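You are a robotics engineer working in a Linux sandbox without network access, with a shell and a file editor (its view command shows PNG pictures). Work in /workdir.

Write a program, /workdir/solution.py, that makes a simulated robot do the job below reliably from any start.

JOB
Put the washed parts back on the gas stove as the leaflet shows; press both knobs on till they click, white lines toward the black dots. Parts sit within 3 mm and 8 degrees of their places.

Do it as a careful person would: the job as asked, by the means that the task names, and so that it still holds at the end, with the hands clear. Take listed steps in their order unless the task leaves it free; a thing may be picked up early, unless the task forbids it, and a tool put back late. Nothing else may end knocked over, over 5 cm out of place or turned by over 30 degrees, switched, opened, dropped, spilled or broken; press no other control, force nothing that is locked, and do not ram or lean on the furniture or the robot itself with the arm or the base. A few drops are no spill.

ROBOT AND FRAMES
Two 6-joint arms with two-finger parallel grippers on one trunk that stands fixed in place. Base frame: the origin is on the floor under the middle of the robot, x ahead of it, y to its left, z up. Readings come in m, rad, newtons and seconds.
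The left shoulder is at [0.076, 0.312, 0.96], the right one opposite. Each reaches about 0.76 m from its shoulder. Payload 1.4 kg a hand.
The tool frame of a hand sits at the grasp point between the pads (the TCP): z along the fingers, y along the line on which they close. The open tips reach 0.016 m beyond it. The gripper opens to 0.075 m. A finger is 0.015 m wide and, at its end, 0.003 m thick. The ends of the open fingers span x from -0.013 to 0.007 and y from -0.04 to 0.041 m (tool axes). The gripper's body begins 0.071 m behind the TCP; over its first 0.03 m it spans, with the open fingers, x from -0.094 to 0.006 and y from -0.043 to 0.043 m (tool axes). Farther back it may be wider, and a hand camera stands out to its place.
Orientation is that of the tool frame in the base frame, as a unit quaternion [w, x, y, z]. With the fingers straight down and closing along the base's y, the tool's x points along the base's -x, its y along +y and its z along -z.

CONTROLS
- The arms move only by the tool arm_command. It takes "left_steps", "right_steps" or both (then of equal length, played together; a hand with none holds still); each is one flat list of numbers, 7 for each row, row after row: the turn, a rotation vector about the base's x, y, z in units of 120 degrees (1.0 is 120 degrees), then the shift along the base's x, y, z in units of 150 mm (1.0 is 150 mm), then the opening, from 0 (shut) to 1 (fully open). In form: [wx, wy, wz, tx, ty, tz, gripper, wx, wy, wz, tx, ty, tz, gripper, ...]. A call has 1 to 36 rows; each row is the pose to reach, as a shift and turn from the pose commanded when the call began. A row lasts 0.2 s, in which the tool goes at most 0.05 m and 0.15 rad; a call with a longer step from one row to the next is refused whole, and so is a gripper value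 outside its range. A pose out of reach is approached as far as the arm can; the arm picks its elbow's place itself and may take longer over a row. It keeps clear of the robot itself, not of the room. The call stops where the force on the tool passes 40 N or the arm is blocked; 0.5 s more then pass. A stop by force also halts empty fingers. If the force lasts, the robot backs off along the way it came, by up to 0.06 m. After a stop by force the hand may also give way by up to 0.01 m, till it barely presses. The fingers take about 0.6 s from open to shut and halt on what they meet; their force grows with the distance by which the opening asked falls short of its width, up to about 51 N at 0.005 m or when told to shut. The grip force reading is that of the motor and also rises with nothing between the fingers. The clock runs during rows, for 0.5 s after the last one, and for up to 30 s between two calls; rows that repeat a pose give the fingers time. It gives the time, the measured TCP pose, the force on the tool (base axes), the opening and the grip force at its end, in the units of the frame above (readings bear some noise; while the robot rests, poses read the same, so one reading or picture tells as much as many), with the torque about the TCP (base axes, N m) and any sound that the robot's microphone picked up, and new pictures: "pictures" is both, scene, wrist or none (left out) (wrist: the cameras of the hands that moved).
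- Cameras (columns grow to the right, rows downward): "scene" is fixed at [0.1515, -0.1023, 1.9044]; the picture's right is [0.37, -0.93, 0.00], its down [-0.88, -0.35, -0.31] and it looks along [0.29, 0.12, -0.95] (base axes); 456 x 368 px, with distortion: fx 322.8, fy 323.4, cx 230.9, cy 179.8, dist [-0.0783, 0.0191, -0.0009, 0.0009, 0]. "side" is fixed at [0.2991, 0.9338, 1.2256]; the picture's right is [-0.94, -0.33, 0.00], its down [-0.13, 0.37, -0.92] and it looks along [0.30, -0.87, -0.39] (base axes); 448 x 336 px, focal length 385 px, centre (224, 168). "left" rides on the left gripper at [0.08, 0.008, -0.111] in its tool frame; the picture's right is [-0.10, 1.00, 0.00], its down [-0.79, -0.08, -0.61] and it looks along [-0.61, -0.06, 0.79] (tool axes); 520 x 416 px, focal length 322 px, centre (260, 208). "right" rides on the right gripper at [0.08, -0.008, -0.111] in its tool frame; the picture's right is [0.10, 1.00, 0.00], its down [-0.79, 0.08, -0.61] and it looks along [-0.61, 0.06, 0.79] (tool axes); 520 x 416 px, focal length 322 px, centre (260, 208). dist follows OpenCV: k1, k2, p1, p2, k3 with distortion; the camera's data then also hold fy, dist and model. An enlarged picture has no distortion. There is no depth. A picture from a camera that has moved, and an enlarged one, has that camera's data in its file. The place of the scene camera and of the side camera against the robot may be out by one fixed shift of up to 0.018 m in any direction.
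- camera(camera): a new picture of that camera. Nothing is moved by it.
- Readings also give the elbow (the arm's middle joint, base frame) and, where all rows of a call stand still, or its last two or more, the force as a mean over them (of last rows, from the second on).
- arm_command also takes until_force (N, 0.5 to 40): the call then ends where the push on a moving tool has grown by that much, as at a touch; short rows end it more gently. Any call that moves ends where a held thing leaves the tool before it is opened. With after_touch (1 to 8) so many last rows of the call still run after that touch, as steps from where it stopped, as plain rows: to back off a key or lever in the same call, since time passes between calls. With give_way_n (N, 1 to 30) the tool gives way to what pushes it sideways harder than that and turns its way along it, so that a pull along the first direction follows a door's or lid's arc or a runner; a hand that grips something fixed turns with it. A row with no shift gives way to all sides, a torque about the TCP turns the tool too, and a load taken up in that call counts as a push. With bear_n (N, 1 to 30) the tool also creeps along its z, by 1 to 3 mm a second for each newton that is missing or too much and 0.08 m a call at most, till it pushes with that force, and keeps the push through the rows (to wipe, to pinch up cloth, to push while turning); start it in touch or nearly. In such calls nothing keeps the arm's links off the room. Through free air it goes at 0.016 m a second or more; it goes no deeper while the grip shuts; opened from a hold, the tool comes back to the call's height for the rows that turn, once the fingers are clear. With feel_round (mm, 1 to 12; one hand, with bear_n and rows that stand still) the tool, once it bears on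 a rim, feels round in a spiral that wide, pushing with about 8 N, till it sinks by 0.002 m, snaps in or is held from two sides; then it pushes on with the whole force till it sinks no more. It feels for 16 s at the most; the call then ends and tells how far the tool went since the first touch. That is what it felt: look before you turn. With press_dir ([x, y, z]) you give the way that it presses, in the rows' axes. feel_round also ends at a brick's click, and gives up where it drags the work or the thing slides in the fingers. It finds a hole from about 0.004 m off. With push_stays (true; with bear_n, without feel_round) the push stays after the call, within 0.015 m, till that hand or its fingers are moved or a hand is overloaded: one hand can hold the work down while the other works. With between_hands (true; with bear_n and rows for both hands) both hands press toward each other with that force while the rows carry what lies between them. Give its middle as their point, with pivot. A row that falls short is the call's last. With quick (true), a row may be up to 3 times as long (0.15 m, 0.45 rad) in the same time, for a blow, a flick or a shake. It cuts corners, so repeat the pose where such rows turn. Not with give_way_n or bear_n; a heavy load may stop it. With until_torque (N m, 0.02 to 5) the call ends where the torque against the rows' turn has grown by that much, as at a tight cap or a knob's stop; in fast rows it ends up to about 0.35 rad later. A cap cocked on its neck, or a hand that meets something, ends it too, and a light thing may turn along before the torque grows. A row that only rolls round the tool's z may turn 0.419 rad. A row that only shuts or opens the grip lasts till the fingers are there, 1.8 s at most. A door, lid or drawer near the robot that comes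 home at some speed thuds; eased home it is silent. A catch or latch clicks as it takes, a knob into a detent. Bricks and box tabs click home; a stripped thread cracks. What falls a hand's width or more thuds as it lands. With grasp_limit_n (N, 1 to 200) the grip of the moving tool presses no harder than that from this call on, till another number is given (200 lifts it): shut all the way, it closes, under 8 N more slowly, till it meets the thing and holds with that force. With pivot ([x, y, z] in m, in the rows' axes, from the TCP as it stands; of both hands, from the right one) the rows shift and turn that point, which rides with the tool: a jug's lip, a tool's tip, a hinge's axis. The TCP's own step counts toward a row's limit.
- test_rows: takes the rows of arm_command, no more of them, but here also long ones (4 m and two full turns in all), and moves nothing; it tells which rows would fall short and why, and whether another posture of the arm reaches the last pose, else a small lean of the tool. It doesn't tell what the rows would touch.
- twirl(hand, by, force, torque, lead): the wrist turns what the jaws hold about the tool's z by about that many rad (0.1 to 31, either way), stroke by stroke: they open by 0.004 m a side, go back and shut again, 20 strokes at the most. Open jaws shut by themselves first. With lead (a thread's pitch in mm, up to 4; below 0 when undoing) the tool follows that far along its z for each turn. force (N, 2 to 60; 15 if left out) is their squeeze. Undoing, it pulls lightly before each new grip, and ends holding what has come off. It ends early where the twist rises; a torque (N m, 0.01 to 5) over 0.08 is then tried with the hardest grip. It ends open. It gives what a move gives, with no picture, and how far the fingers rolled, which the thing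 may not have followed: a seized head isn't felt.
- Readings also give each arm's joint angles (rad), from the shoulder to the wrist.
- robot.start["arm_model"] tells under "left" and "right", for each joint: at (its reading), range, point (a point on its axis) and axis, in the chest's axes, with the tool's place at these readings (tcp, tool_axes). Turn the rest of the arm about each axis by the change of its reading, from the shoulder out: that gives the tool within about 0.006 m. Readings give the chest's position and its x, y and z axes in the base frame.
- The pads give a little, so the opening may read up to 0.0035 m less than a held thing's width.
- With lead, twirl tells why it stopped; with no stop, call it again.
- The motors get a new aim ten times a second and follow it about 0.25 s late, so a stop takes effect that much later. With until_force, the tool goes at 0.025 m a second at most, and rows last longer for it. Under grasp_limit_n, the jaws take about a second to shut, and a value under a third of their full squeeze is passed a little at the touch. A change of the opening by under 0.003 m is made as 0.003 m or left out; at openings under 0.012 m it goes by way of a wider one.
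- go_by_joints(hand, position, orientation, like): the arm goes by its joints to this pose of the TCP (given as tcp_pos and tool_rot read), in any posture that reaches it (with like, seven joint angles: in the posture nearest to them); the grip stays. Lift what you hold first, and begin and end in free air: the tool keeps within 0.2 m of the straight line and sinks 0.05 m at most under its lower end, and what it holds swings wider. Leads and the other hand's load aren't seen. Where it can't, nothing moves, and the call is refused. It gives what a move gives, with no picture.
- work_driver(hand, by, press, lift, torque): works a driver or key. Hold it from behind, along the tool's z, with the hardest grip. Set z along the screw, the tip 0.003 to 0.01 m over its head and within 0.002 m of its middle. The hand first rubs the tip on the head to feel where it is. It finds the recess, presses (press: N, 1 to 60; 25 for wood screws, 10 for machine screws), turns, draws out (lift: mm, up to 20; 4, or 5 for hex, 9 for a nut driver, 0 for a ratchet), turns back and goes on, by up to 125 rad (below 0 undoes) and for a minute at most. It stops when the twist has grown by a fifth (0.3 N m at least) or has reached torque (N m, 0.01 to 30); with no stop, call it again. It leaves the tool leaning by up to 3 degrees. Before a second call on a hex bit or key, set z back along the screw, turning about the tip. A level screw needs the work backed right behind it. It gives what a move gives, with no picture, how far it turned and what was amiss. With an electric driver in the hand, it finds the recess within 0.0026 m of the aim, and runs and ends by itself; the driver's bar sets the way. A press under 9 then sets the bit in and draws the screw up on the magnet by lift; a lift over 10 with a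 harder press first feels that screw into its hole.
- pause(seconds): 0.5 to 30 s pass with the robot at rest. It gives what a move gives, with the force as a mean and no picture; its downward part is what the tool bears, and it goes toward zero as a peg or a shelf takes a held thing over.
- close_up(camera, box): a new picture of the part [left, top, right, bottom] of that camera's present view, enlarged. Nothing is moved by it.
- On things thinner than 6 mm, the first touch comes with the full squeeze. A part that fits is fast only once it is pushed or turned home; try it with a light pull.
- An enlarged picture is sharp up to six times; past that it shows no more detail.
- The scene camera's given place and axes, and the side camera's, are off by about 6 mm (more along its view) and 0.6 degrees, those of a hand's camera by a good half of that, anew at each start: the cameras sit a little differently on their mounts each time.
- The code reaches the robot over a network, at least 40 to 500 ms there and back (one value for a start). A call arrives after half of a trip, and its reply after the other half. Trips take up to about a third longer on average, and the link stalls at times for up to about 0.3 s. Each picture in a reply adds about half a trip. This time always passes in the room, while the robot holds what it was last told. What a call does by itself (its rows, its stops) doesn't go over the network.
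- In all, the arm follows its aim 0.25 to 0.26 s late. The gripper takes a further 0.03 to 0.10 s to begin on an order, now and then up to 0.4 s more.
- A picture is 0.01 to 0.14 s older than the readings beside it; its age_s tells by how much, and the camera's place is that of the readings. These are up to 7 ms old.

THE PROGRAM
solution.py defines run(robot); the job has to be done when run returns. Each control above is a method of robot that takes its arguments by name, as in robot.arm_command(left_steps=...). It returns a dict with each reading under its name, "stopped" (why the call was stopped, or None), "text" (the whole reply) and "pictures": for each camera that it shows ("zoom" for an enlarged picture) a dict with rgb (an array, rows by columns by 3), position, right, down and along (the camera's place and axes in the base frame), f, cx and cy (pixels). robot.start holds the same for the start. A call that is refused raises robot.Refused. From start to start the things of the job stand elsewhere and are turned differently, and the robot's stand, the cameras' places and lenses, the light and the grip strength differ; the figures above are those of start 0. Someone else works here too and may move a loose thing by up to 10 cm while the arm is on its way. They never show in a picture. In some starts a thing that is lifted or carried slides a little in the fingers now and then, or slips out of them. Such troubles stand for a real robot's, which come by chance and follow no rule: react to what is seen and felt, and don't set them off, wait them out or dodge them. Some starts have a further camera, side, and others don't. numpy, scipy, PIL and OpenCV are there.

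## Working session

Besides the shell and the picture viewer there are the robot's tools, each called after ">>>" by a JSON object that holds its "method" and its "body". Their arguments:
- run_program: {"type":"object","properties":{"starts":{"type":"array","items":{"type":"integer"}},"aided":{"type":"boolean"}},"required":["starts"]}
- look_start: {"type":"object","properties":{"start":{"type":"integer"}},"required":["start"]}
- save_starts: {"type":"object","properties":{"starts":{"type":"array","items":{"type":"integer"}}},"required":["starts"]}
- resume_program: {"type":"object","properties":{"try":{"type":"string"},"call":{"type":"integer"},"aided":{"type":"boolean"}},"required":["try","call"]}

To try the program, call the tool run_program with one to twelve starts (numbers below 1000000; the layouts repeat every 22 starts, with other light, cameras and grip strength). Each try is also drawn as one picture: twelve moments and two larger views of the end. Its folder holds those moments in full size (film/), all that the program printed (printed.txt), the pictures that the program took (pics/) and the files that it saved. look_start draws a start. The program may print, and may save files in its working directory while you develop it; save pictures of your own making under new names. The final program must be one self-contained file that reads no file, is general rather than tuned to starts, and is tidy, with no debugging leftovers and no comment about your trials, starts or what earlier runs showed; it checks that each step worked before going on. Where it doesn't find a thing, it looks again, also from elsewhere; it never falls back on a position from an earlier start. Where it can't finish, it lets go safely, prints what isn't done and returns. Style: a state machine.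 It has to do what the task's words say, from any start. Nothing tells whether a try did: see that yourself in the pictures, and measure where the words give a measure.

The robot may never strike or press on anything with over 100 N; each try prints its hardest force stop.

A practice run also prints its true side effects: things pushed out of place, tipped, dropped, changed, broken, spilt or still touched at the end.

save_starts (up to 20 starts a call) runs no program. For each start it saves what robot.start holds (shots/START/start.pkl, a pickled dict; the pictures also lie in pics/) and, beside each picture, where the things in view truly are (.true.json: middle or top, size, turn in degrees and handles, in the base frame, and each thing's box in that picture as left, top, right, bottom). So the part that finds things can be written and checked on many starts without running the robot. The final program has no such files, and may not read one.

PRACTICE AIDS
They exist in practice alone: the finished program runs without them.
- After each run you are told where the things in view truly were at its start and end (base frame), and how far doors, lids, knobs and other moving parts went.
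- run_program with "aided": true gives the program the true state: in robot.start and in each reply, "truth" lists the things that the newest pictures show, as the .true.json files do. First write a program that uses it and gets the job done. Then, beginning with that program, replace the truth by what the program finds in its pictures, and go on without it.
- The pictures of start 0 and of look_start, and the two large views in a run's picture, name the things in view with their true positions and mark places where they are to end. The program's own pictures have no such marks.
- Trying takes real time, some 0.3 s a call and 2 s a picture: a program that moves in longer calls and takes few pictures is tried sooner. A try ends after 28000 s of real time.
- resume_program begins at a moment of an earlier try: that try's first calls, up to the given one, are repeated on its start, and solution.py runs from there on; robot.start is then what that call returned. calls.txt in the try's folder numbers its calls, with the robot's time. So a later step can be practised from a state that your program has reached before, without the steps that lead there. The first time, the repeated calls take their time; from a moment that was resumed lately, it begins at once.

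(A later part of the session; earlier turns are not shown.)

```bash
cd /workdir && cat src/d_vision.py src/e_terrain.py
```

```text
# ---------------------------------------------------------------- seeing

COLOUR_MIX = np.array([[1, 1, 1], [2.2, 0, -2.2], [-1.2, 2.4, -1.2]], np.float32) / 3


class View:
    """One picture, its camera's pose in the world, and what stands in front of the camera."""

    def __init__(self, picture, correction=np.eye(4), screens=()):
        u, _, v = np.linalg.svd(np.stack([picture["right"], picture["down"], picture["along"]], 1))
        self.reported = pose(picture["position"], u @ v)
        self.camera = correction @ self.reported
        self.focal = picture["f"]
        self.centre = np.array([picture["cx"], picture["cy"]]) - 0.5
        self.rgb = np.asarray(picture["rgb"])
        self.size = np.array(self.rgb.shape[1::-1])
        self.screens = list(screens)
        self._slopes = {}
        self._fields = {}

    @property
    def eye(self):
        return self.camera[:3, 3]

    def project(self, points):
        local = (points - self.eye) @ self.camera[:3, :3]
        return self.focal * local[..., :2] / np.maximum(local[..., 2:], 0.01) + self.centre

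    def ray(self, pixel):
        direction = self.camera[:3, :3] @ np.r_[(pixel - self.centre) / self.focal, 1]
        return direction / length(direction)

    def on_level(self, pixel, z):
        ray = self.ray(pixel)
        return self.eye + ray * (z - self.eye[2]) / ray[2]

    def inside(self, pixels, border=3):
        return np.all((pixels > border) & (pixels < self.size - 1 - border), -1)

    def scale(self, point):
        """Pixels per metre at a point."""
        return self.focal / max((point - self.eye) @ self.camera[:3, 2], 0.03)

    def slopes(self, blur):
        """Colour gradients along the columns and the rows, scaled by the picture's own grain."""
        if blur not in self._slopes:
            colours = cv2.GaussianBlur(np.log(self.rgb + np.float32(25)) @ COLOUR_MIX.T, (0, 0), blur)
            du, dv = (cv2.Sobel(colours, -1, *order) / 8 for order in ((1, 0), (0, 1)))
            grain = np.median(np.sqrt(np.sum(du[::3, ::3] ** 2 + dv[::3, ::3] ** 2, 2)))
            unit = 2.0 * grain + 0.006 / blur
            self._slopes[blur] = du / unit, dv / unit
        return self._slopes[blur]

    def field(self, shrink):
        """Edge directions as doubled angles, smoothed and thinned out by a whole factor."""
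        if shrink not in self._fields:
            du, dv = self.slopes(1.0 if shrink < 3 else 1.6)
            uu, vv, uv = np.sum(du * du, 2), np.sum(dv * dv, 2), np.sum(du * dv, 2)
            directions = np.dstack([uu - vv, 2 * uv]) / (uu + vv + 2.0)[..., None]
            smooth = cv2.GaussianBlur(directions, (0, 0), 0.7 * shrink)
            self._fields[shrink] = np.ascontiguousarray(smooth[::shrink, ::shrink]) * max(1.0, 0.45 * shrink)
        return self._fields[shrink]

    def visible_edges(self, shape, T):
        """A shape's edge points and tangents, in its own frame, that this picture should show."""
        points, tangents = shape.edges(apply(inverse(T), self.eye))
        world = apply(T, points)
        keep = self.inside(self.project(world)) & ((world - self.eye) @ self.camera[:3, 2] > 0.03)
        for screen, place, margin in self.screens:
            back = inverse(place)
            keep[keep] = ~screen.hides(apply(back, world[keep]), apply(back, self.eye), margin)
        return points[keep], tangents[keep]

    def trace(self, T, points, tangents):
        """Pixels of edge points and the edges' normals there."""
        pixels = self.project(apply(T, points))
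        run = self.project(apply(T, points + 0.1 * MM * tangents)) - pixels
        return pixels, np.c_[-run[:, 1], run[:, 0]] / (np.linalg.norm(run, axis=1)[:, None] + 1e-12)

    def profiles(self, pixels, normals, offsets, blur):
        """How strong an edge of the right direction is at each offset along each normal."""
        spots = (pixels[:, None] + offsets[:, None] * normals[:, None]).astype(np.float32)
        du, dv = (cv2.remap(s, spots, None, cv2.INTER_LINEAR) for s in self.slopes(blur))
        nu, nv = normals[:, 0, None, None], normals[:, 1, None, None]
        across, along = np.sum((du * nu + dv * nv) ** 2, 2), np.sum((dv * nu - du * nv) ** 2, 2)
        return np.sqrt(np.maximum(across - 3 * along, 0))

    def nearest_edges(self, pixels, normals, window):
        """Offset to the most likely edge along each normal, and the faith in it from 0 to 1."""
        stride = max(0.75, window / 8)
        offsets = np.arange(-int(window / stride) - 2, int(window / stride) + 3) * stride
        strength = self.profiles(pixels, normals, offsets, 1.0 if window < 12 else 1.6)
        before, middle, after = strength[:, :-2], strength[:, 1:-1], strength[:, 2:]
        peaks = (middle > before) & (middle >= after)
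        exact = offsets[1:-1] + stride * np.where(peaks, 0.5 * (after - before) / (2 * middle - before - after + 1e-9), 0)
        faith = peaks * middle ** 2 / (middle ** 2 + 1.5) * np.exp(-2.0 * (exact / window) ** 2)
        best = np.arange(len(pixels)), np.argmax(faith * (middle + 1e-6) ** 0.25, 1)
        return exact[best], faith[best]


@dataclass
class Fit:
    pose: np.ndarray
    score: float = 0.0          # share of the expected edges that are really there
    merit: float = 0.0          # millimetres of edge explained, less a toll for all that is expected
    information: np.ndarray = field(default_factory=lambda: np.zeros((6, 6)))

    @property
    def covariance(self):
        return np.linalg.inv(self.information + np.diag(spread(50, 50, 30, 30) ** -2))


def refine(shape, start, views, sigma, prior=None, window=3 * MM, rounds=9):
    """Pull a shape's edges onto the pictures' edges, held to the prior pose by sigma."""
    T, prior = start, start if prior is None else prior
    stiffness = np.diag(sigma ** -2.0) if sigma.ndim == 1 else np.linalg.inv(sigma)
    for index in range(rounds):
        if index % 3 == 0:
            samples = [view.visible_edges(shape, T) for view in views]
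        information, pull, seen = np.zeros((6, 6)), np.zeros(6), []
        for view, (points, tangents) in zip(views, samples):
            if len(points) < 8:
                continue
            scale = view.scale(apply(T, points.mean(0)))
            finest = max(1.6, 0.45 * MM * scale)
            widest = max(finest, window * scale)
            width = widest * (finest / widest) ** min(1.0, index / max(rounds - 3, 1))
            pixels, normals = view.trace(T, points, tangents)
            offsets, faith = view.nearest_edges(pixels, normals, width)
            world = apply(T, points)
            local = (world - view.eye) @ view.camera[:3, :3]
            rate = np.c_[normals, -np.sum(normals * local[:, :2], 1) / local[:, 2]] * view.focal / local[:, 2:]
            rate = rate @ view.camera[:3, :3].T
            jacobian = np.c_[rate, np.cross(world - T[:3, 3], rate)]
            weights = faith / (0.3 * width) ** 2 * min(1.0, 60 / len(points))
            information += jacobian.T @ (weights[:, None] * jacobian)
            pull += jacobian.T @ (weights * offsets)
            seen.append((pixels / (scale * MM), faith))
        if not seen:
            return Fit(T)
        T = nudged(T, np.linalg.solve(information + stiffness, pull + stiffness @ difference(prior, T)))
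    shares = np.concatenate([edge_shares(spots) for spots, _ in seen])
    faith = np.concatenate([faith for _, faith in seen])
    return Fit(T, float(faith.mean()), float(shares @ (faith - 0.3)), information)


def edge_shares(spots, blur=1.3):
    """The length of edge that each spot stands for, where edges that coincide count once."""
    pairs = cKDTree(spots).query_pairs(3 * blur, output_type="ndarray")
    nearness = np.exp(-0.5 * np.sum((spots[pairs[:, 0]] - spots[pairs[:, 1]]) ** 2, 1) / blur ** 2)
    return blur * np.sqrt(2 * np.pi) / (1 + np.bincount(pairs.ravel(), np.repeat(nearness, 2), len(spots)))


def best_fit(shape, starts, views, sigma, window, prior=None):
    fits = [refine(shape, T, views, sigma, prior, window) for T in starts]
    return max(fits, key=lambda fit: fit.merit, default=Fit(np.eye(4)))


def polish(shape, fit, views, sigma, hop, tries, prior=None):
    """Shake a fit out of a near miss: restart it from random poses that look much the same."""
    for step in np.random.default_rng(0).normal(size=(tries, 6)) * hop:
        start = nudged(fit.pose, step)
        for _, shift in best_shifts(shape, start, views[0], 3 * hop[0], 1.2 * MM):
            other = refine(shape, swung(start, views[0], shift), views, sigma, prior, 2 * MM)
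            fit = other if other.merit > fit.merit else fit
    return fit


def best_shifts(shape, T, view, reach, cell, count=1):
    """Slide a shape's outline over a picture: the best (score, pixel shift) pairs."""
    points, tangents = view.visible_edges(shape, T)
    if len(points) < 12:
        return []
    scale = view.scale(apply(T, points.mean(0)))
    shrink = int(np.clip(round(cell * scale), 1, 12))
    pixels, normals = view.trace(T, points, tangents)
    cells = np.round(pixels / shrink).astype(int)
    low = cells.min(0)
    stencil = np.zeros((*(cells.max(0) - low + 1)[::-1], 2), np.float32)
    doubled = np.c_[normals[:, 0] ** 2 - normals[:, 1] ** 2, 2 * normals[:, 0] * normals[:, 1]]
    np.add.at(stencil, (cells[:, 1] - low[1], cells[:, 0] - low[0]), doubled / len(cells))
    radius = min(int(reach * scale / shrink) + 1, int(view.size[0] / shrink))
    padded = cv2.copyMakeBorder(view.field(shrink), *[radius] * 4, cv2.BORDER_CONSTANT)
    area = padded[low[1]:low[1] + stencil.shape[0] + 2 * radius, low[0]:low[0] + stencil.shape[1] + 2 * radius]
    scores = cv2.matchTemplate(area, stencil, cv2.TM_CCORR)
    found = []
    for _ in range(count):
        _, score, _, at = cv2.minMaxLoc(scores)
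        found.append((score, (np.array(at) - radius) * shrink))
        cv2.circle(scores, at, 4, -1.0, -1)
    return found


def swung(T, view, shift):
    """A pose turned about the camera so that its picture moves by the pixel shift."""
    pixel = np.clip(view.project(T[:3, 3]), 0, view.size)
    R = turn(np.cross(view.ray(pixel), view.ray(pixel + shift)))
    return pose(view.eye - R @ view.eye, R) @ T

# ---------------------------------------------------------------- room to move

class Terrain:
    """A map of heights over the table, for finding how near points come to anything on it."""
    CELL = 2 * MM
    CORNER = np.array([0.1, -0.9])
    SIZE = (500, 900)
    RADII = np.array([0, 1, 2, 3, 5, 8, 12])

    def __init__(self, level):
        self.heights = np.full(self.SIZE, level, np.float32)

    def cells(self, points):
        index = np.rint((points[..., :2] - self.CORNER) / self.CELL).astype(int)
        return np.clip(index[..., 0], 0, self.SIZE[0] - 1), np.clip(index[..., 1], 0, self.SIZE[1] - 1)

    def add_slab(self, corners):
        mask = np.zeros(self.SIZE, np.uint8)
        cv2.fillConvexPoly(mask, np.stack(self.cells(corners)[::-1], 1).astype(np.int32), 1)
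        np.maximum(self.heights, corners[:, 2].max(), out=self.heights, where=mask > 0)

    def add_cloud(self, points):
        np.maximum.at(self.heights, self.cells(points), points[:, 2])

    @cached_property
    def grown(self):
        """The heights with everything made wider by each of the radii."""
        return np.dstack([cv2.dilate(self.heights, cv2.getStructuringElement(cv2.MORPH_ELLIPSE, (2 * r + 1,) * 2))
                          for r in self.RADII])

    @cached_property
    def shrunk(self):
        return cv2.erode(self.heights, np.ones((7, 7), np.uint8))

    def clearance(self, points):
        """The least distance to the terrain over each set of points; below zero if inside it."""
        above = points[..., 2:] - self.grown[self.cells(points)]
        return np.maximum(above, np.where(self.RADII > 0, (self.RADII - 0.5) * self.CELL, -1)).min((-1, -2))

    def lift(self, points):
        """How far each set of points has to rise to be over all that is near it."""
        return (self.grown[(*self.cells(points), -1)] - points[..., 2]).max(-1)

    def drop(self, points):
        """How far the points can fall, edges of the terrain not counted."""
        return float((points[:, 2] - self.shrunk[self.cells(points)]).min())

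    def under(self, point):
        return point - UP * self.drop(point[None])
```

```bash
cd /workdir && cat src/f_arm.py src/g_find.py
```

```text
# ---------------------------------------------------------------- the arms

class Posture:
    """The joints of an arm that put its tool at a pose, or at each pose of a stack."""
    UPPER_ARM, FOREARM, FULL_STRETCH = 0.264, np.hypot(0.245, 0.06), 0.506

    def __init__(self, base, T):
        self.base, self.tool = base, T
        x, y, z = (T[..., :3, k] for k in range(3))
        self.wrist = T[..., :3, 3] - 0.044 * x - 0.1663 * z
        away = self.wrist - base
        self.azimuth = np.arctan2(away[..., 1], away[..., 0])
        self.out = np.stack([np.cos(self.azimuth), np.sin(self.azimuth), 0 * self.azimuth], -1)
        self.across = np.cross(UP, self.out)
        self.side = np.arcsin(np.clip(np.sum(z * self.across, -1), -1, 1))
        self.pitch = np.arctan2(np.sum(z * self.out, -1), -z[..., 2])
        self.hinge = self.in_plane(self.pitch)
        self.roll = np.arctan2(np.sum(self.hinge * y, -1), -np.sum(self.hinge * x, -1))
        radial = np.hypot(away[..., 0], away[..., 1]) - 0.02 - 0.074 * np.sin(self.pitch)
        height = away[..., 2] + 0.074 * np.cos(self.pitch)
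        self.stretch = np.hypot(radial, height)
        self.rise = np.arctan2(height, radial)
        self.upper_rise = self.rise + self.corner(self.UPPER_ARM, self.FOREARM)
        self.bend = self.rise - self.corner(self.FOREARM, self.UPPER_ARM) - np.arctan2(0.06, 0.245) + np.pi / 2 - self.pitch

    def in_plane(self, rise):
        return np.cos(rise)[..., None] * self.out + np.sin(rise)[..., None] * UP

    def corner(self, near, far):
        return np.arccos(np.clip((near ** 2 + self.stretch ** 2 - far ** 2) / (2 * near * self.stretch), -1, 1))

    def strain(self):
        """Zero for an easy posture, about one for each limit that is near, infinite beyond one."""
        nearness = np.stack([(self.stretch - 0.45) / (self.FULL_STRETCH - 0.45), (0.26 - self.stretch) / 0.06,
                             (abs(self.roll) - 1.5) / 0.47, (abs(self.bend) - 1.2) / 0.22, (abs(self.side) - 0.6) / 0.6])
        return np.where(nearness.max(0) > 1, np.inf, np.sum(np.maximum(nearness, 0) ** 3, 0))

    def error_rates(self):
        """How the tool's true pose departs from the reading for each unit of each known kind of error."""
        tcp, R = self.tool[..., :3, 3], self.tool[..., :3, :3]
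        shoulder = self.base + 0.02 * self.out
        level = [0 * tcp + axis for axis in np.eye(3)]
        pitches = [shoulder, shoulder + self.UPPER_ARM * self.in_plane(self.upper_rise),
                   shoulder + self.stretch[..., None] * self.in_plane(self.rise)]
        loaded = [(point, self.across) for point in pitches] + [(self.wrist, self.hinge)]
        weight = tcp + R @ (-0.044, 0, -0.11)

        def swing(point, axis):
            return np.concatenate([np.cross(axis, tcp - point), axis], -1)

        def slide(axis):
            return np.concatenate([axis, 0 * axis], -1)

        rates = [swing(*joint) for joint in loaded + [(self.wrist, R[..., 2])]]
        rates += [swing(point, axis) * np.sum(np.cross(UP, weight - point) * axis, -1)[..., None] / 0.4 for point, axis in loaded]
        for point, axes in ((self.base, level), (tcp, [R[..., k] for k in range(3)]), (tcp, level)):
            rates += [slide(axis) for axis in axes] + [swing(point, axis) for axis in axes]
        return np.stack(rates, -1)


def wrist_rotation(azimuth, pitch, side, roll):
    return Rotation.from_euler("ZYX", [azimuth, -pitch, side]).as_matrix() @ np.diag([-1.0, 1.0, -1.0]) @ about_z(roll)


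def facing(position, heading, lean):
    """A tool pose with level jaws and fingers that lean toward the heading."""
    return pose(position, wrist_rotation(heading, lean, 0, 0))


class Calibration:
    """Learns from landmarks how an arm's true pose differs from its readings (a Kalman filter).

    The errors are offsets and sag of the joints, a shift and turn of the arm's base and of its tool,
    and play, which holds only until the arm has moved on.
    """
    PLAY = spread(1.0, 0.6, 0.15, 0.2)

    def __init__(self, base):
        self.base = base
        self.errors = np.r_[np.zeros(5), np.full(4, 0.5 * DEG), np.zeros(18)]
        self.doubt = np.diag(np.r_[np.array([1.2, 1.2, 2.5, 1.5, 1.5, 0.4, 0.4, 0.4, 0.4]) * DEG,
                                   spread(20, 25, 1.5, 1.2), spread(3, 3, 0.5, 1.2), self.PLAY] ** 2)

    def true(self, reading):
        return nudged(reading, Posture(self.base, reading).error_rates() @ self.errors)

    def reading(self, true, rounds=3):
        reading = true
        for _ in range(rounds):
            reading = nudged(true, -Posture(self.base, reading).error_rates() @ self.errors)
        return reading

    def covariance(self, reading):
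        rates = Posture(self.base, reading).error_rates()
        return rates @ self.doubt @ rates.T

    def forget_play(self, distance):
        keep = np.r_[np.ones(21), np.full(6, np.exp(-distance / 0.15))]
        self.errors *= keep
        self.doubt *= np.outer(keep, keep)
        self.doubt[21:, 21:] += np.diag(self.PLAY ** 2) * (1 - keep[-1] ** 2)

    def learn(self, reading, true, noise):
        rates = Posture(self.base, reading).error_rates()
        gain = self.doubt @ rates.T @ np.linalg.inv(rates @ self.doubt @ rates.T + noise)
        self.errors += gain @ (difference(true, reading) - rates @ self.errors)
        self.doubt -= gain @ rates @ self.doubt
        self.doubt = (self.doubt + self.doubt.T) / 2


class Mishap(Exception):
    """A move did not end as it should: the arm was stopped, or what it held has gone."""


class Arm:
    """One arm. Poses given to it and by it are true poses in the world, not readings."""
    ROW_SHIFT, ROW_TURN = 0.04, 0.13

    def __init__(self, robot, name):
        self.robot, self.name = robot, name
        self.sign = 1 if name == "left" else -1
        self.base = np.array(robot.start["chest position"]) + (0.06, 0.3 * self.sign, 0)
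        self.calibration = Calibration(self.base)
        self.reading = None
        self.take(robot.start)
        self.command = self.reading
        self.opening = 75.0
        self.lens = View(robot.start["pictures"][name], inverse(self.reading))
        self.mount = np.eye(4)

    def take(self, reply):
        w, x, y, z = reply[f"{self.name}_tool_rot"]
        before, self.reading = self.reading, pose(reply[f"{self.name}_tcp_pos"], Rotation.from_quat([x, y, z, w]).as_matrix())
        if before is not None:
            step = difference(self.reading, before)
            self.calibration.forget_play(length(step[:3]) + 0.15 * length(step[3:]))
        self.reply = reply
        self.width = reply[f"{self.name}_grip_width"] / MM
        self.force = np.array(reply[f"{self.name}_contact_force"])

    @property
    def tool(self):
        return self.calibration.true(self.reading)

    def strain(self, tools):
        return Posture(self.base, self.calibration.reading(tools, 1)).strain()

    # -- moving

    def play(self, commands, opening=None, **options):
        """Send poses as rows."""
        self.opening = self.opening if opening is None else opening
        while commands:
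            rows = []
            for command in commands[:36]:
                step = difference(command, self.command)
                if length(step[3:]) > 2.0:
                    break
                rows.append([*step[3:] / (120 * DEG), *step[:3] / 0.15, min(self.opening / 75, 1.0)])
            self.take(self.robot.arm_command(**{f"{self.name}_steps": np.ravel(rows).tolist()}, **options))
            self.command, commands = commands[len(rows) - 1], commands[len(rows):]
            if self.reply["stopped"]:
                self.command = self.reading
                raise Mishap(self.reply["stopped"])

    def allow_for_sag(self):
        """In free air: count further moves from where the arm has come to rest, if that is far from its command."""
        if length(difference(self.command, self.reading)[:3]) > 5 * MM:
            self.command = self.reading

    def rows(self, start, end, pace):
        step = difference(end, start)
        count = int(np.ceil(max(length(step[:3]) / pace, length(step[3:]) / self.ROW_TURN, 1)))
        return [blend(start, end, (k + 1) / count) for k in range(count)]

    def within_reach(self, reading):
        """The pose leaned and drawn back toward the shoulder as far as it has to be."""
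        for _ in range(2):
            posture = Posture(self.base, reading)
            too_far = max(posture.stretch - Posture.FULL_STRETCH - 0.003, 0) / np.cos(posture.rise)
            reading = nudged(reading, np.r_[-too_far * posture.out, -max(posture.bend - 1.43, 0) * posture.across])
        return reading

    def move(self, *tools, pace=0.02, opening=None, **options):
        """Go through poses in straight lines, resting at each."""
        commands = [self.command]
        for tool in tools:
            commands += self.rows(commands[-1], self.within_reach(self.calibration.reading(tool)), pace)
            commands.append(commands[-1])
        self.play(commands[1:], opening, **options)

    def settle(self, tool, tolerance=0.6 * MM, tries=6):
        """Correct the command until the soft joints really rest at the pose."""
        for _ in range(tries):
            miss = difference(self.calibration.reading(tool), self.reading)
            if length(miss[:3]) < tolerance and length(miss[3:]) < 0.6 * DEG:
                return
            self.play(self.rows(self.command, nudged(self.command, miss), 0.01))

    def grip(self, opening, **options):
        self.play([self.command] * 2, opening, **options)

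    def travel(self, goal, terrain, load=np.zeros((0, 3)), opening=None, **options):
        """Go to a pose in an arch over the terrain, with the points of what the hand carries."""
        points = np.vstack([hand_cloud(round(max(self.width, opening or 0))), load])
        ends = self.command, self.within_reach(self.calibration.reading(goal))
        angles = [np.array([p.azimuth, p.pitch, p.side, p.roll]) for p in (Posture(self.base, end) for end in ends)]
        run = ends[1][:3, 3] - ends[0][:3, 3]
        count = int(max(length(run) / 0.03, length(angles[1] - angles[0]) / 0.11)) + 2
        shares = np.linspace(0, 1, count)
        path = np.array([pose(ends[0][:3, 3] + s * run, wrist_rotation(*(angles[0] + s * (angles[1] - angles[0])))) for s in shares])
        for _ in range(3):
            lifts = np.maximum(terrain.lift(apply(self.calibration.true(path), points)) + 12 * MM, 0)
            path[:, 2, 3] = arch(path[:, 2, 3] + lifts)
            path = np.array([self.within_reach(T) for T in path])
        commands = [self.command]
        for index, command in enumerate([*path, ends[1]]):
            gap = difference(command, commands[-1])
            if length(gap) > 1e-4:
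                commands += self.rows(commands[-1], command, self.ROW_SHIFT)
                if index in (0, count - 1):
                    commands.append(command)
        self.play(commands[1:] + [ends[1]], opening, **options)
        self.allow_for_sag()

    # -- seeing

    def aim(self, views, screens=()):
        """Place pictures just taken by the hand's camera in the world, behind the hand and other screens."""
        tool = self.tool
        for view in views:
            view.camera = tool @ self.mount @ inverse(self.reading) @ view.reported
            view.screens = [(hand_screen(round(self.width)), tool, 1.5 * MM), *screens]
        return views

    def picture(self):
        return self.reply.get("pictures", {}).get(self.name) or self.robot.camera(camera=self.name)["pictures"][self.name]

    def close_up(self, points):
        """An enlarged picture of the region that holds these points of the world."""
        lens = self.lens
        pixels = lens.project(apply(inverse(self.tool @ self.mount), points))
        half = lens.size / 2 * np.clip((np.ptp(pixels, axis=0) / lens.size).max(), 1 / 6, 1)
        middle = np.clip((pixels.min(0) + pixels.max(0)) / 2, half, lens.size - half)
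        return self.robot.close_up(camera=self.name, box=np.r_[middle - half, middle + half].tolist())["pictures"]["zoom"]

    def learn(self, landmark, seen, covariance):
        """Take into account that a landmark of known pose was seen elsewhere."""
        tool = self.tool
        carry = lever(tool[:3, 3] - landmark[:3, 3])
        self.calibration.learn(self.reading, landmark @ inverse(seen) @ tool, carry @ covariance @ carry.T)

    def doubt_at(self, point):
        """Covariance of the pose in which the camera sees a thing at this point."""
        carry = lever(point - self.tool[:3, 3])
        return carry @ self.calibration.covariance(self.reading) @ carry.T

    def find_mount(self, pictures):
        """Learn how the camera really sits from where it sees the open fingers."""
        fingers = finger_edges(round(self.width))
        views = [View(picture, inverse(self.reading)) for picture in pictures]
        starts = []
        for depth in (0.93, 0.965, 1.0, 1.035, 1.07):
            T = pose(views[0].eye * (1 - depth))
            starts += [pose(swung(T, views[0], shift)[:3, 3]) for _, shift in best_shifts(fingers, T, views[0], 10 * MM, 0.5 * MM)]
        fit = max((refine(fingers, T, views, spread(5, 5, 0.4, 0.4), np.eye(4), 1.5 * MM) for T in starts), key=lambda f: f.score)
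        if fit.score > 0.45:
            self.mount = inverse(fit.pose)
        return fit.score > 0.45


def arch(heights):
    """The lowest profile without a dip that stays above the heights."""
    rising = np.maximum.accumulate(heights)
    falling = np.maximum.accumulate(heights[::-1])[::-1]
    return np.minimum(rising, falling)


# ---------------------------------------------------------------- finding things

WORK_AREA = (0.33, 0.87), (-0.74, 0.62)
SURVEY_SCALE = 900          # pixels per metre on the table


def survey_boxes(picture):
    """Overlapping parts of the scene camera's view that together cover the work area."""
    view = View(picture)
    spots = lattice(*WORK_AREA, (TABLE_HEIGHT,), 0.03)
    local = (spots - view.eye) @ view.camera[:3, :3]
    pixels = cv2.projectPoints(local, np.zeros(3), np.zeros(3),
                               np.array([[view.focal, 0, view.centre[0]], [0, view.focal, view.centre[1]], [0, 0, 1]]),
                               np.array(picture.get("dist", np.zeros(5)), float))[0][:, 0]
    half = view.size / 2 * view.scale(spots.mean(0)) / SURVEY_SCALE
    middles = lattice(*zip(half, view.size - half), (0,), 6)[:, :2]
    covers = np.all(abs(middles[:, None] - pixels) < 0.9 * half, 2)
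    left, worth, boxes = covers.any(0), 1 / np.maximum(covers.sum(0), 1), []
    while left.any():
        best = np.argmax(covers[:, left] @ worth[left] ** 2)
        left &= ~covers[best]
        boxes.append(np.r_[middles[best] - half, middles[best] + half].tolist())
    return boxes


def mosaic(pictures):
    """Enlarged pictures of one camera, joined into one that looks straight down."""
    tiles = [View(picture) for picture in pictures]
    eye, (xs, ys) = tiles[0].eye, WORK_AREA
    size = np.array([np.ptp(ys) + 0.04, np.ptp(xs) + 0.04]) * SURVEY_SCALE
    whole = View(dict(position=eye, right=(0, -1, 0), down=(-1, 0, 0), along=(0, 0, -1), f=SURVEY_SCALE * (eye[2] - TABLE_HEIGHT),
                      cx=(ys[1] + 0.02 - eye[1]) * SURVEY_SCALE, cy=(xs[1] + 0.02 - eye[0]) * SURVEY_SCALE,
                      rgb=np.zeros((int(size[1]), int(size[0]), 3), np.float32)))
    grid = np.dstack(np.meshgrid(*map(np.arange, whole.size)))
    rays = np.dstack([(grid - whole.centre) / whole.focal, np.ones(grid.shape[:2])]) @ whole.camera[:3, :3].T
    total, weights = np.zeros_like(whole.rgb), np.full(grid.shape[:2], 1e-6, np.float32)
    for tile in tiles:
        pixels = tile.project(eye + rays).astype(np.float32)
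        weight = np.clip(np.minimum(pixels, tile.size - 1 - pixels).min(2), 0, 60) ** 2
        logs = np.log(cv2.remap(tile.rgb, pixels, None, cv2.INTER_CUBIC) + np.float32(25))
        shared = (weight > 4) & (weights > 4)
        if shared.sum() > 500:
            logs += np.median(total[shared] / weights[shared, None] - logs[shared])
        total += logs * weight[..., None]
        weights += weight
    whole.rgb = np.where(weights[..., None] > 0.01, np.exp(total / weights[..., None]) - 25, 100).astype(np.float32)
    return whole


def at_height(T, view, z):
    """A pose slid along the camera's ray to a height."""
    ray = T[:3, 3] - view.eye
    return shifted(T, ray * (z - T[2, 3]) / ray[2])


def matches(shape, guesses, view, reach, cell, count=1):
    """Each guess slid over the picture at its own height: (score, pose) pairs, the best first."""
    found = [(score, pose(at_height(swung(T, view, shift), view, T[2, 3])[:3, 3], T[:3, :3]))
             for T in guesses for score, shift in best_shifts(shape, T, view, reach, cell, count)]
    return sorted(found, key=lambda pair: -pair[0])


def find_stove(view):
    guesses = [pose((0.6, 0, TABLE_HEIGHT + STOVE_HEIGHT + dz), about_z(yaw * DEG))
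               for yaw in range(-24, 25, 3) for dz in (-0.02, 0.02)]
    starts = [T for _, T in matches(STOVE, guesses, view, 0.35, 4 * MM)[:4]]
    return best_fit(STOVE, starts, [view], spread(20, 30, 0.01, 3), 8 * MM)


def refind_stove(stove, views, doubt):
    """Fit the stove in pictures from a camera whose pose is in doubt by this covariance."""
    sigma, error = spread(20, 20, 4, 4), np.sqrt(np.trace(doubt[:3, :3]))
    fit = refine(STOVE, stove, views, sigma, window=np.clip(2 * error, 2.5 * MM, 8 * MM), rounds=12)
    if fit.score > 0.6 or (fit.score > 0.45 and error < 3 * MM):
        return fit
    steps = np.random.default_rng(0).multivariate_normal(np.zeros(6), doubt + np.diag(spread(2, 2, 0.5, 0.5) ** 2), 80)
    found = [(score, swung(T, views[0], shift)) for T in (nudged(stove, step) for step in steps)
             for score, shift in best_shifts(STOVE, T, views[0], np.clip(2 * error, 0.01, 0.05), 3 * MM)]
    starts = [refine(STOVE, T, views, sigma, window=10 * MM).pose for _, T in sorted(found, key=lambda pair: -pair[0])[:6]]
    return best_fit(STOVE, starts + [fit.pose], views, sigma, 5 * MM)


def find_boards(view, stove):
    """The best fitting board on each side of the stove."""
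    boards = []
    for side in (1, -1):
        middle = apply(stove, (-0.04, 0.335 * side, BOARD_HEIGHT - STOVE_HEIGHT))
        guesses = [pose(middle, about_z(yaw_of(stove) + yaw * DEG)) for yaw in range(-30, 31, 2)]
        starts = [T for _, T in matches(BOARD_EDGES, guesses, view, 0.12, 3 * MM)[:5]]
        boards.append(best_fit(BOARD_EDGES, starts, [view], spread(10, 1, 0.01, 3), 6 * MM))
    return boards


def stances(kind, spot, tilts):
    """The ways in which a part may rest on a spot of the ground: flat, or tipped to any side."""
    tips = [np.eye(3)] + [turn(tilt * DEG * np.array([np.cos(a), np.sin(a), 0]))
                          for tilt in tilts for a in np.arange(0, 2 * np.pi, np.pi / (2 + tilt // 8))]
    turns = [R @ about_z(yaw * DEG) for R in tips for yaw in (range(0, 180, 20) if kind is KNOB else (0,))]
    return [pose(spot - UP * (kind.core.sparse_cloud @ R.T)[:, 2].min(), R) for R in turns]


def brightness(view, T, xs, ys, z):
    pixels = view.project(apply(T, lattice(xs, ys, (z,)) * MM)).astype(np.float32)
    return float(np.median(cv2.remap(view.rgb, pixels[None], None, cv2.INTER_LINEAR).mean(2))) + 10


def white_line_ahead(view, T):
    """Above zero where the knob's fin is brighter at its front end than at its back."""
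    return np.log(brightness(view, T, (4, 15), (-1, 1), 24) / brightness(view, T, (-15, -4), (-1, 1), 24))


def with_yaw(kind, fit, view, sigma):
    """From a fit of a part's core, the fit of the whole part at its best yaw."""
    if not kind.period:
        return fit
    yaws = (0, 180) if kind is KNOB else range(0, 360, 6)
    guesses = [fit.pose @ pose(rotation=about_z(yaw * DEG)) for yaw in yaws]
    if kind is KNOB:
        fits = [refine(kind.shape, T, [view], sigma, window=1.5 * MM) for T in guesses]
        return max(fits, key=lambda f: f.merit + 30 * white_line_ahead(view, f.pose))
    guesses.sort(key=lambda T: -refine(kind.shape, T, [view], sigma, rounds=1, window=2.5 * MM).merit)
    return best_fit(kind.shape, guesses[:4], [view], sigma, 2.5 * MM)


def recognise(kind, view, guesses, reach, sigma, effort=8):
    """The best fit of a small part near the guesses."""
    starts = [T for _, T in matches(kind.core, guesses, view, reach, 1.5 * MM)[:effort]]
    fit = best_fit(kind.core, starts, [view], sigma, 3 * MM)
    return with_yaw(kind, polish(kind.core, fit, [view], sigma, np.minimum(spread(3, 5, 7, 5), 1.2 * sigma), 3 * effort), view, sigma)


def round_spots(view, level, allowed, count):
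    """Places where a picture that looks straight down shows something like a circle."""
    directions = view.field(2)
    scores = np.zeros(directions.shape[:2], np.float32)
    for radius in np.arange(11, 35, 1.5) * MM * view.scale(np.array([*view.eye[:2], level])) / 2:
        v, u = np.mgrid[-20:21, -20:21]
        ring, angle = np.exp(-2 * (np.hypot(u, v) - radius) ** 2), 2 * np.arctan2(v, u)
        match = sum(cv2.filter2D(directions[..., k], -1, ring * wave(angle) / ring.sum()) for k, wave in enumerate((np.cos, np.sin)))
        scores = np.maximum(scores, match)
    spots = []
    while len(spots) < count:
        _, score, _, at = cv2.minMaxLoc(scores)
        if score < 0.15:
            break
        cv2.circle(scores, at, 7, 0.0, -1)
        spot = view.on_level(np.array(at) * 2.0, level)
        if allowed(spot):
            spots.append(spot)
    return spots


def find_supports(view, table):
    """Fits of a pan support all over a picture that looks straight down."""
    fits = []
    for side in (1, -1):
        middle = (0.62, np.mean(WORK_AREA[1]) + 0.35 * side, table + BOARD_HEIGHT / 2)
        guesses = [pose(middle, about_z(yaw * DEG)) for yaw in range(0, 90, 3)]
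        for _, T in matches(SUPPORT.shape, guesses, view, 0.3, 3 * MM)[:3]:
            fits.append(fit_support(T, [view], 6 * MM))
    return fits


def grounded(kind, T, view, ground):
    """A pose slid along the camera's ray until the part rests on the ground."""
    return at_height(T, view, T[2, 3] - ground.drop(apply(T, kind.shape.sparse_cloud)))


def find_small_parts(view, kinds, spots):
    """Fits of each kind at each spot, as (kind, fit) pairs. A spot that is well explained is done with."""
    found = []
    for spot in spots:
        if not any(fit.merit > 110 and flat_distance(fit.pose[:3, 3], spot) < kind.radius for kind, fit in found):
            found += [(kind, recognise(kind, view, stances(kind, spot, (30,) if kind is KNOB else (25, 50)),
                                       10 * MM, spread(5, 2, 6, 10), 2)) for kind in kinds]
    return found


def share_out(found, wanted):
    """The best fits that claim no thing twice, for a list of wanted kinds."""
    chosen, wanted = [], list(wanted)
    for kind, fit in sorted(found, key=lambda pair: -pair[1].merit):
        taken = any(flat_distance(fit.pose[:3, 3], other.pose[:3, 3]) < (0.1 if kind is k is SUPPORT else 0.033)
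                    for k, other in chosen if (kind is SUPPORT) == (k is SUPPORT))
        if kind in wanted and not taken and fit.merit > 35 and fit.score > 0.4:
            wanted.remove(kind)
            chosen.append((kind, fit))
    return chosen


def fit_support(guess, views, reach):
    """Fit a pan support, whose thin bars can hold a fit one edge off, from many starts."""
    sigma = spread(8, 5, 4, 4)
    tips = [np.array([0, 0, 0, x, y, z]) * DEG for x, y, z in itertools.product((-4, 0, 4), (-4, 0, 4), (-2, 0, 2))]
    starts = [T for _, T in matches(SUPPORT.shape, [nudged(guess, tip) for tip in tips], views[0], reach, 2 * MM)[:5]]
    fit = best_fit(SUPPORT.shape, starts, views, sigma, 4 * MM, guess)
    return polish(SUPPORT.shape, fit, views, sigma, spread(3, 3, 2, 1.5), 12, guess)
```

```bash
cd /workdir && cat src/h_plan.py src/i_task.py
```

```text
# ---------------------------------------------------------------- what is where, and how to move it

@dataclass(eq=False)
class Part:
    kind: Kind
    burner: int                 # 1 for the left one, -1 for the right one
    pose: np.ndarray = None     # None while it is not known
    seated: bool = False
    tries: int = 0

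    @property
    def name(self):
        return f"{self.kind.name} of the {'left' if self.burner > 0 else 'right'} burner"


class Table:
    """The stove, the boards and the parts, as far as they have been seen."""
    REST = np.array([-0.115, 0, 0])     # free space on the stove's top, where a part can change hands or grips

    def __init__(self, stove, boards):
        self.stove, self.boards = stove, boards
        self.level = stove[2, 3] - STOVE_HEIGHT
        self.parts = [Part(kind, burner) for step in LEAFLET for kind, burner in zip(step, (1, -1))]

    def seat(self, part):
        return self.stove @ pose(np.add(part.kind.seat, (0, part.burner * BURNER_Y * MM, 0)))

    def rest(self, part):
        return self.stove @ pose(self.REST - UP * part.kind.shape.cloud[:, 2].min())

    def beneath(self, part):
        """The parts that this one is stacked on."""
        stacked = part.kind in CROWNS + CAPS
        return [other for other in self.parts if stacked and other.seated and other.burner == part.burner]

    def ground(self):
        """The wide level faces on which a part may lie."""
        terrain = Terrain(self.level)
        terrain.add_slab(apply(self.stove, np.array(PLATE) * MM))
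        for board in self.boards:
            terrain.add_slab(apply(board, np.array(BOARD) * MM))
        return terrain

    def terrain(self, *without):
        terrain = self.ground()
        terrain.add_cloud(apply(self.stove, STOVE.cloud))
        for board in self.boards:
            terrain.add_slab(apply(board, np.array(SOCKET) * MM))
        for part in self.parts:
            if part.pose is not None and part not in without:
                terrain.add_cloud(apply(part.pose, part.kind.shape.cloud))
        return terrain


LEANS, HEADINGS = np.arange(-40, 66, 5), np.arange(0, 360, 10)
YAWS = np.array([pose(rotation=about_z(heading * DEG)) for heading in HEADINGS])
CHANGE_OF_GRIP = 2.5            # the cost of setting a part down on the way


def backed(tools, distance):
    return tools @ pose((0, 0, -distance))


def tool_costs(arm, tools, opening, terrain, rise):
    """How awkward it is to open or shut the hand at each pose, with the way there and away."""
    costs = arm.strain(tools) + 0.3 * (arm.strain(shifted(tools, rise * UP)) + arm.strain(backed(tools, 0.04)))
    fine = np.isfinite(costs)
    if fine.any():
        room = np.min([terrain.clearance(apply(backed(tools[fine], back), hand_cloud(round(opening))))
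                       for back in (0, 0.012, 0.03)], 0)
        costs[fine] += np.where(room < -1.5 * MM, np.inf, 2 * np.maximum(1 - room / (6 * MM), 0) ** 2)
    return costs


@lru_cache(None)
def holds(kind):
    """Tool poses in a part's frame by grip, lean and heading, and what each costs in itself."""
    tools = np.array([[YAWS @ grip.tool(0, lean) for lean in LEANS] for grip in kind.grips])
    costs = np.array([np.where(np.isin(HEADINGS, grip.headings), grip.cost, np.inf) + ((LEANS[:, None] - 15) / 40) ** 2
                      for grip in kind.grips])
    return tools, costs


class Route:
    """Plans how a part gets to its seat: straight there, or by way of the rest on the stove's top."""

    def __init__(self, table, arms, part):
        self.arms, self.part, kind = arms, part, part.kind
        self.around = table.terrain(part)
        self.places = {"seat": table.seat(part), "rest": table.rest(part)}
        self.terrains = {"seat": table.terrain(part, *table.beneath(part)), "rest": self.around}
        self.costs = {name: self.hold_costs(self.places[name], self.terrains[name]) for name in self.places}
        alike = HEADINGS % round(kind.period / DEG) == 0 if kind.period else HEADINGS >= 0
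        self.remaining = {"seat": np.where(alike, 0, np.inf), "rest": np.full(len(HEADINGS), np.inf)}
        for _ in range(0 if kind is SUPPORT else 2):
            onward = self.onward() + holds(kind)[1]
            self.remaining["rest"] = CHANGE_OF_GRIP + np.array([(np.roll(self.costs["rest"], -k, -1) + onward).min()
                                                                for k in range(len(HEADINGS))])

    def hold_costs(self, place, terrain):
        kind = self.part.kind
        return np.array([[tool_costs(arm, (place @ tools).reshape(-1, 4, 4), grip.opening, terrain, kind.entry + 0.012)
                          .reshape(tools.shape[:2]) for grip, tools in zip(kind.grips, holds(kind)[0])] for arm in self.arms])

    def onward(self):
        """For each arm and hold, the cost of the best way on from there."""
        return np.min([np.roll(self.costs[name], -k, -1) + cost
                       for name, costs in self.remaining.items() for k, cost in enumerate(costs)], 0)

    def best_hold(self):
        """The arm, the grip and the tool's pose in the part's frame; None if the part is out of reach."""
        tools, own = holds(self.part.kind)
        total = self.hold_costs(self.part.pose, self.around) + own + self.onward()
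        best = np.unravel_index(np.argmin(total), total.shape)
        self.total = total[best]
        return (self.arms[best[0]], self.part.kind.grips[best[1]], tools[best[1:]]) if np.isfinite(total[best]) else None

    def best_place(self, arm, grip, hold):
        """Where to put the part, now that it is held so: the place's name and the part's pose there."""
        options = []
        for name, place in self.places.items():
            costs = self.remaining[name] + tool_costs(arm, place @ YAWS @ hold, grip.opening, self.terrains[name],
                                                      self.part.kind.entry + 0.012)
            options.append((costs.min(), name, place @ YAWS[np.argmin(costs)]))
        cost, name, place = min(options, key=lambda option: option[0])
        return (name, place) if np.isfinite(cost) else None


# ---------------------------------------------------------------- the job

def ball(centre, radius):
    return centre + radius * np.vstack([np.eye(3), -np.eye(3)])


def middle_of(kind, T):
    return apply(T, (0, 0, np.mean([kind.shape.cloud[:, 2].min(), kind.shape.cloud[:, 2].max()])))


def track(kind, view, guess, sigma):
    """Fit a part whose pose is known within sigma."""
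    starts = [guess] + [swung(guess, view, shift) for _, shift in best_shifts(kind.shape, guess, view, 3 * sigma[0], MM, 2)]
    fit = best_fit(kind.shape, starts, [view], sigma, 2.5 * MM, guess)
    return polish(kind.shape, fit, [view], sigma, 0.7 * sigma, 10, guess)


class Job:
    """A state machine: each state is a method that does one step, checks it and returns the next state."""
    SEARCH = np.array([(0, 0), (-1.5, 0), (1.5, 0), (0, 1.5), (0, -1.5), (-3, 0), (3, 0)]) * MM

    def __init__(self, robot):
        self.robot = robot
        self.arms = [Arm(robot, name) for name in ("left", "right")]
        self.boxes = survey_boxes(robot.start["pictures"]["scene"])
        self.parked = set()
        self.table = None
        self.part = self.arm = self.route = self.grip = self.hold = self.place = self.place_name = None
        self.misses = 0

    def run(self):
        state = self.wake
        while state:
            state = self.step(state)

    def step(self, state):
        try:
            return state()
        except Mishap as mishap:
            print(f"Trouble: {mishap}")
            return self.recover

    # -- helpers

    def terrain(self, *without):
        return self.table.terrain(*without) if self.table else Terrain(TABLE_HEIGHT + 0.1)

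    def park(self, arm):
        if arm not in self.parked:
            arm.travel(facing((0.1, 0.52 * arm.sign, 1.0), 70 * DEG * arm.sign, 0), self.terrain(), opening=75)
            self.parked.add(arm)

    def use(self, arm):
        for other in self.arms:
            if other is not arm:
                self.park(other)
        self.parked.discard(arm)
        self.arm = arm

    def screens(self, *without):
        """The parts whose places are known, as things that hide what lies behind them."""
        return [(part.kind.shape, part.pose, 1.5 * MM) for part in self.table.parts
                if part.pose is not None and part not in without]

    def close_up(self, T, margin):
        """An enlarged view of the part at hand, expected at this pose."""
        kind = self.part.kind
        view = View(self.arm.close_up(ball(middle_of(kind, T), kind.radius + margin)))
        return self.arm.aim([view], self.screens(self.part))[0]

    def sight_stove(self, views, screens):
        """Correct the arm's idea of its pose by the stove in its pictures."""
        arm, stove = self.arm, self.table.stove
        fit = refind_stove(stove, arm.aim(views, screens), arm.doubt_at(stove[:3, 3]))
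        self.note("stove", fit, stove)
        if fit.score > 0.45:
            arm.learn(stove, fit.pose, fit.covariance + np.diag(spread(0.2, 0.2, 0.05, 0.05) ** 2))
        return fit.score > 0.45

    def holding(self):
        return self.arm.opening == 0 and abs(self.arm.width + 1 - self.grip.width) < 3

    def held_pose(self):
        return self.arm.tool @ inverse(self.hold)

    def see_in_hand(self, sigma):
        if not self.holding():
            raise Mishap(f"the {self.part.name} is no longer in the hand")
        view = self.close_up(self.held_pose(), 0.012)
        fit = track(self.part.kind, view, self.held_pose(), sigma)
        self.note("in hand", fit, self.held_pose(), view, self.part.kind)
        if fit.score > 0.4:
            self.hold = inverse(fit.pose) @ self.arm.tool
        return view

    def note(self, *what):
        pass

    # -- states

    def wake(self):
        for arm in self.arms:
            arm.find_mount([self.robot.start["pictures"][arm.name]])
        return self.survey

    def survey(self):
        for arm in self.arms:
            self.park(arm)
        view = mosaic([self.robot.close_up(camera="scene", box=box)["pictures"]["zoom"] for box in self.boxes])
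        first = self.table is None
        if first:
            stove = find_stove(view)
            self.table = Table(stove.pose, [fit.pose for fit in find_boards(view, stove.pose) if fit.score > 0.3])
        table, ground = self.table, self.table.ground()
        loose = [part for part in table.parts if not part.seated]
        kinds = [part.kind for part in loose]

        def possible(spot):
            x, y, _ = apply(inverse(table.stove), spot)
            return -0.27 < x < 0.24 and abs(y) < 0.57 and (abs(y) > 0.2 or x < (-0.15 if first else 0.12))

        spots = [view.on_level(view.project(spot), ground.under(spot)[2] + 0.018) - 0.018 * UP
                 for spot in round_spots(view, table.level + 0.026, possible, 30)]
        found = find_small_parts(view, set(kinds) - {SUPPORT}, spots)
        found += [(SUPPORT, fit) for fit in find_supports(view, table.level)] if SUPPORT in kinds else []
        for part in loose:
            part.pose = None
        for kind, fit in sorted(share_out(found, kinds), key=lambda pair: -pair[1].pose[1, 3]):
            part = next(part for part in loose if part.kind is kind and part.pose is None)
            part.pose = grounded(kind, fit.pose, view, ground)
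            self.note("found " + part.name, Fit(part.pose, fit.score, fit.merit), table.stove)
        return self.calibrate if first else self.choose

    def calibrate(self):
        terrain = self.terrain()
        for arm in self.arms[::-1]:
            self.use(arm)
            for x, y, z, heading, lean in ((-0.12, 0.12, 0.11, -25, 18), (-0.12, 0.02, 0.08, -60, 22), (-0.09, 0.07, 0.09, 0, 32)):
                arm.travel(facing(apply(self.table.stove, (x, y * arm.sign, z)), heading * DEG * arm.sign, lean * DEG),
                           terrain, pictures="wrist")
                self.sight_stove([View(arm.picture())], [])
        return self.choose

    def choose(self):
        self.part = part = next((part for part in self.table.parts if not part.seated), None)
        if part is None:
            return self.finish
        part.tries += 1
        if part.tries > 7:
            return self.finish
        if part.pose is None:
            return self.survey
        self.route = Route(self.table, self.arms, part)
        plan = self.route.best_hold()
        self.use(plan[0] if plan else min(self.arms, key=lambda arm: flat_distance(arm.base, part.pose[:3, 3])))
        return self.look

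    def look(self):
        arm, part, kind = self.arm, self.part, self.part.kind
        middle, terrain = middle_of(kind, part.pose), self.terrain()
        azimuth = np.arctan2(*(middle - arm.base)[1::-1])
        distance = 0.13 if kind is SUPPORT else 0.08
        angles = np.array(list(itertools.product(range(-30, 31, 15), range(0, 56, 5)))) * DEG
        tools = backed(np.array([facing(middle, azimuth + swing, lean) for swing, lean in angles]), distance)
        costs = tool_costs(arm, tools, 75, terrain, 0) + np.sum((angles / (60 * DEG, 30 * DEG)) ** 2, 1)
        arm.travel(tools[np.argmin(costs)], terrain, opening=75)
        view = self.close_up(part.pose, 0.03)
        if kind is SUPPORT:
            fit = fit_support(part.pose, [view], 15 * MM)
        else:
            spot = np.r_[middle[:2], apply(part.pose, kind.shape.sparse_cloud)[:, 2].min()]
            fit = recognise(kind, view, stances(kind, spot, (15, 30, 45, 60)), 25 * MM, spread(8, 8, 6, 10))
        self.note("look", fit, part.pose, view, kind)
        if fit.score < 0.45:
            return self.survey
        part.pose = fit.pose
        drop = self.table.ground().drop(apply(part.pose, kind.shape.cloud))
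        self.note("drop %.1f" % (drop / MM))
        if abs(drop) < 0.012 and part.pose[2, 3] < self.table.stove[2, 3] - 0.015:
            before = arm.tool
            arm.learn(shifted(part.pose, -drop * UP), part.pose, np.diag(spread(100, 1.5, 30, 30) ** 2))
            part.pose = arm.tool @ inverse(before) @ part.pose
        plan = self.route.best_hold()
        if plan is None:
            return self.finish
        self.use(plan[0])
        _, self.grip, self.hold = plan
        return self.approach if plan[0] is arm else self.look

    def approach(self):
        arm, part = self.arm, self.part
        arm.travel(backed(part.pose @ self.hold, 0.03), self.terrain(), opening=self.grip.opening)
        view = self.close_up(part.pose, 0.015)
        fit = track(part.kind, view, part.pose, spread(3, 3, 1.5, 2))
        self.note("approach", fit, part.pose, view, part.kind)
        if fit.score < 0.4:
            return self.survey
        part.pose = fit.pose
        return self.grasp

    def grasp(self):
        arm, part = self.arm, self.part
        tool = part.pose @ self.hold
        arm.move(backed(tool, 0.01), pace=0.015)
        arm.settle(backed(tool, 0.004), 2 * MM, 1)
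        arm.settle(tool, 1.2 * MM, 3)
        arm.grip(0)
        if not self.holding():
            arm.grip(self.grip.opening)
            arm.move(backed(tool, 0.05))
            return self.choose
        self.hold = inverse(part.pose) @ arm.tool
        self.hold[:3, 3] -= self.hold[:3, 1] * (self.hold[:3, 1] @ self.hold[:3, 3])
        lifted, part.pose = shifted(arm.tool, (part.kind.entry + 0.012) * UP), None
        arm.move(lifted, pace=0.01)
        arm.settle(lifted, 4 * MM, 2)
        arm.allow_for_sag()
        return self.carry

    def carry(self):
        arm, kind = self.arm, self.part.kind
        self.see_in_hand(spread(2.5, 2.5, 5, 5))
        choice = self.route.best_place(arm, self.grip, self.hold)
        if choice is None:
            return self.finish
        self.place_name, self.place = choice
        self.misses = 0
        load = apply(inverse(self.hold), kind.shape.sparse_cloud)
        arm.travel(shifted(self.place @ self.hold, (self.entry() + 0.01) * UP), self.terrain(), load, pictures="wrist")
        return self.align

    def entry(self):
        return self.part.kind.entry if self.place_name == "seat" else 0

    def align(self):
        arm, kind = self.arm, self.part.kind
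        wide = View(arm.picture())
        close = self.see_in_hand(spread(1.5, 1.5, 3, 3))
        self.sight_stove([wide, close], self.screens() + [(kind.shape, self.held_pose(), 1.5 * MM)])
        self.note("wide", None, None, wide, kind)
        if not kind.period:
            self.place = self.place @ pose(rotation=about_z(yaw_of(self.held_pose()) - yaw_of(self.place)))
        return self.insert

    def insert(self):
        arm, entry = self.arm, self.entry()
        goal = shifted(self.place @ self.hold, about_z(yaw_of(arm.tool) + np.pi) @ np.r_[self.SEARCH[self.misses], 0])
        arm.settle(shifted(goal, (entry + 0.006) * UP), 1.5 * MM, 2)
        arm.settle(shifted(goal, (entry + 0.0025) * UP), 0.7 * MM, 4)
        self.note("down lined up", Fit(arm.tool), goal)
        for _ in range(7):
            height = arm.tool[2, 3] - goal[2, 3]
            if height < 0.8 * MM or arm.reading[2, 3] - arm.command[2, 3] > 0.006:
                break
            arm.play(arm.rows(arm.command, shifted(arm.command, -min(height + 1.5 * MM, 6.5 * MM) * UP), 3 * MM))
            self.note("down", Fit(arm.tool), goal)
        if arm.tool[2, 3] - goal[2, 3] < max(entry - 3.5 * MM, 2 * MM):
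            return self.press if self.part.kind is KNOB and self.place_name == "seat" else self.release
        self.misses += 1
        if self.misses == len(self.SEARCH):
            return self.release
        arm.move(shifted(goal, (entry + 0.007) * UP), pace=0.01, pictures="wrist")
        return self.align

    def press(self):
        arm = self.arm
        for _ in range(8):
            arm.play(arm.rows(arm.command, shifted(arm.command, -3 * MM * UP), 3 * MM))
            self.note("down press", Fit(arm.tool), self.place @ self.hold)
            if "click" in arm.reply["text"] or arm.force[2] > 28:
                break
        arm.play(arm.rows(arm.command, arm.reading, 5 * MM))
        return self.release

    def release(self):
        arm, part = self.arm, self.part
        self.see_in_hand(spread(1.5, 1.5, 3, 3))
        part.pose = self.held_pose()
        arm.play(arm.rows(arm.command, blend(arm.command, arm.reading, 0.6), 0.01))
        arm.grip(self.grip.opening)
        arm.move(backed(arm.tool, 0.045), pictures="wrist")
        arm.allow_for_sag()
        return self.check

    def check(self):
        arm, part, kind = self.arm, self.part, self.part.kind
        wide, close = View(arm.picture()), self.close_up(part.pose, 0.015)
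        self.sight_stove([wide, close], self.screens())
        arm.aim([close], self.screens(part))
        fit = max((track(kind, close, guess, spread(2, 3, 3, 3)) for guess in (part.pose, self.place)), key=lambda fit: fit.merit)
        self.note("placed", fit, self.place, close, kind)
        self.note("wide", None, None, wide, kind)
        part.pose = fit.pose
        miss = difference(fit.pose, self.place)
        part.seated = self.place_name == "seat" and length(miss[:2]) < 4 * MM and (miss[2] < 3 * MM or kind in (KNOB, SUPPORT))
        return self.choose

    def recover(self):
        arm = self.arm
        arm.move(shifted(arm.tool, 0.03 * UP))
        if self.part and self.grip and self.holding():
            return self.carry
        return self.survey

    def finish(self):
        for arm in self.arms:
            self.park(arm)
        for part in self.table.parts:
            if not part.seated:
                print(f"Not done: the {part.name} is not in its place.")


def run(robot):
    Job(robot).run()
```

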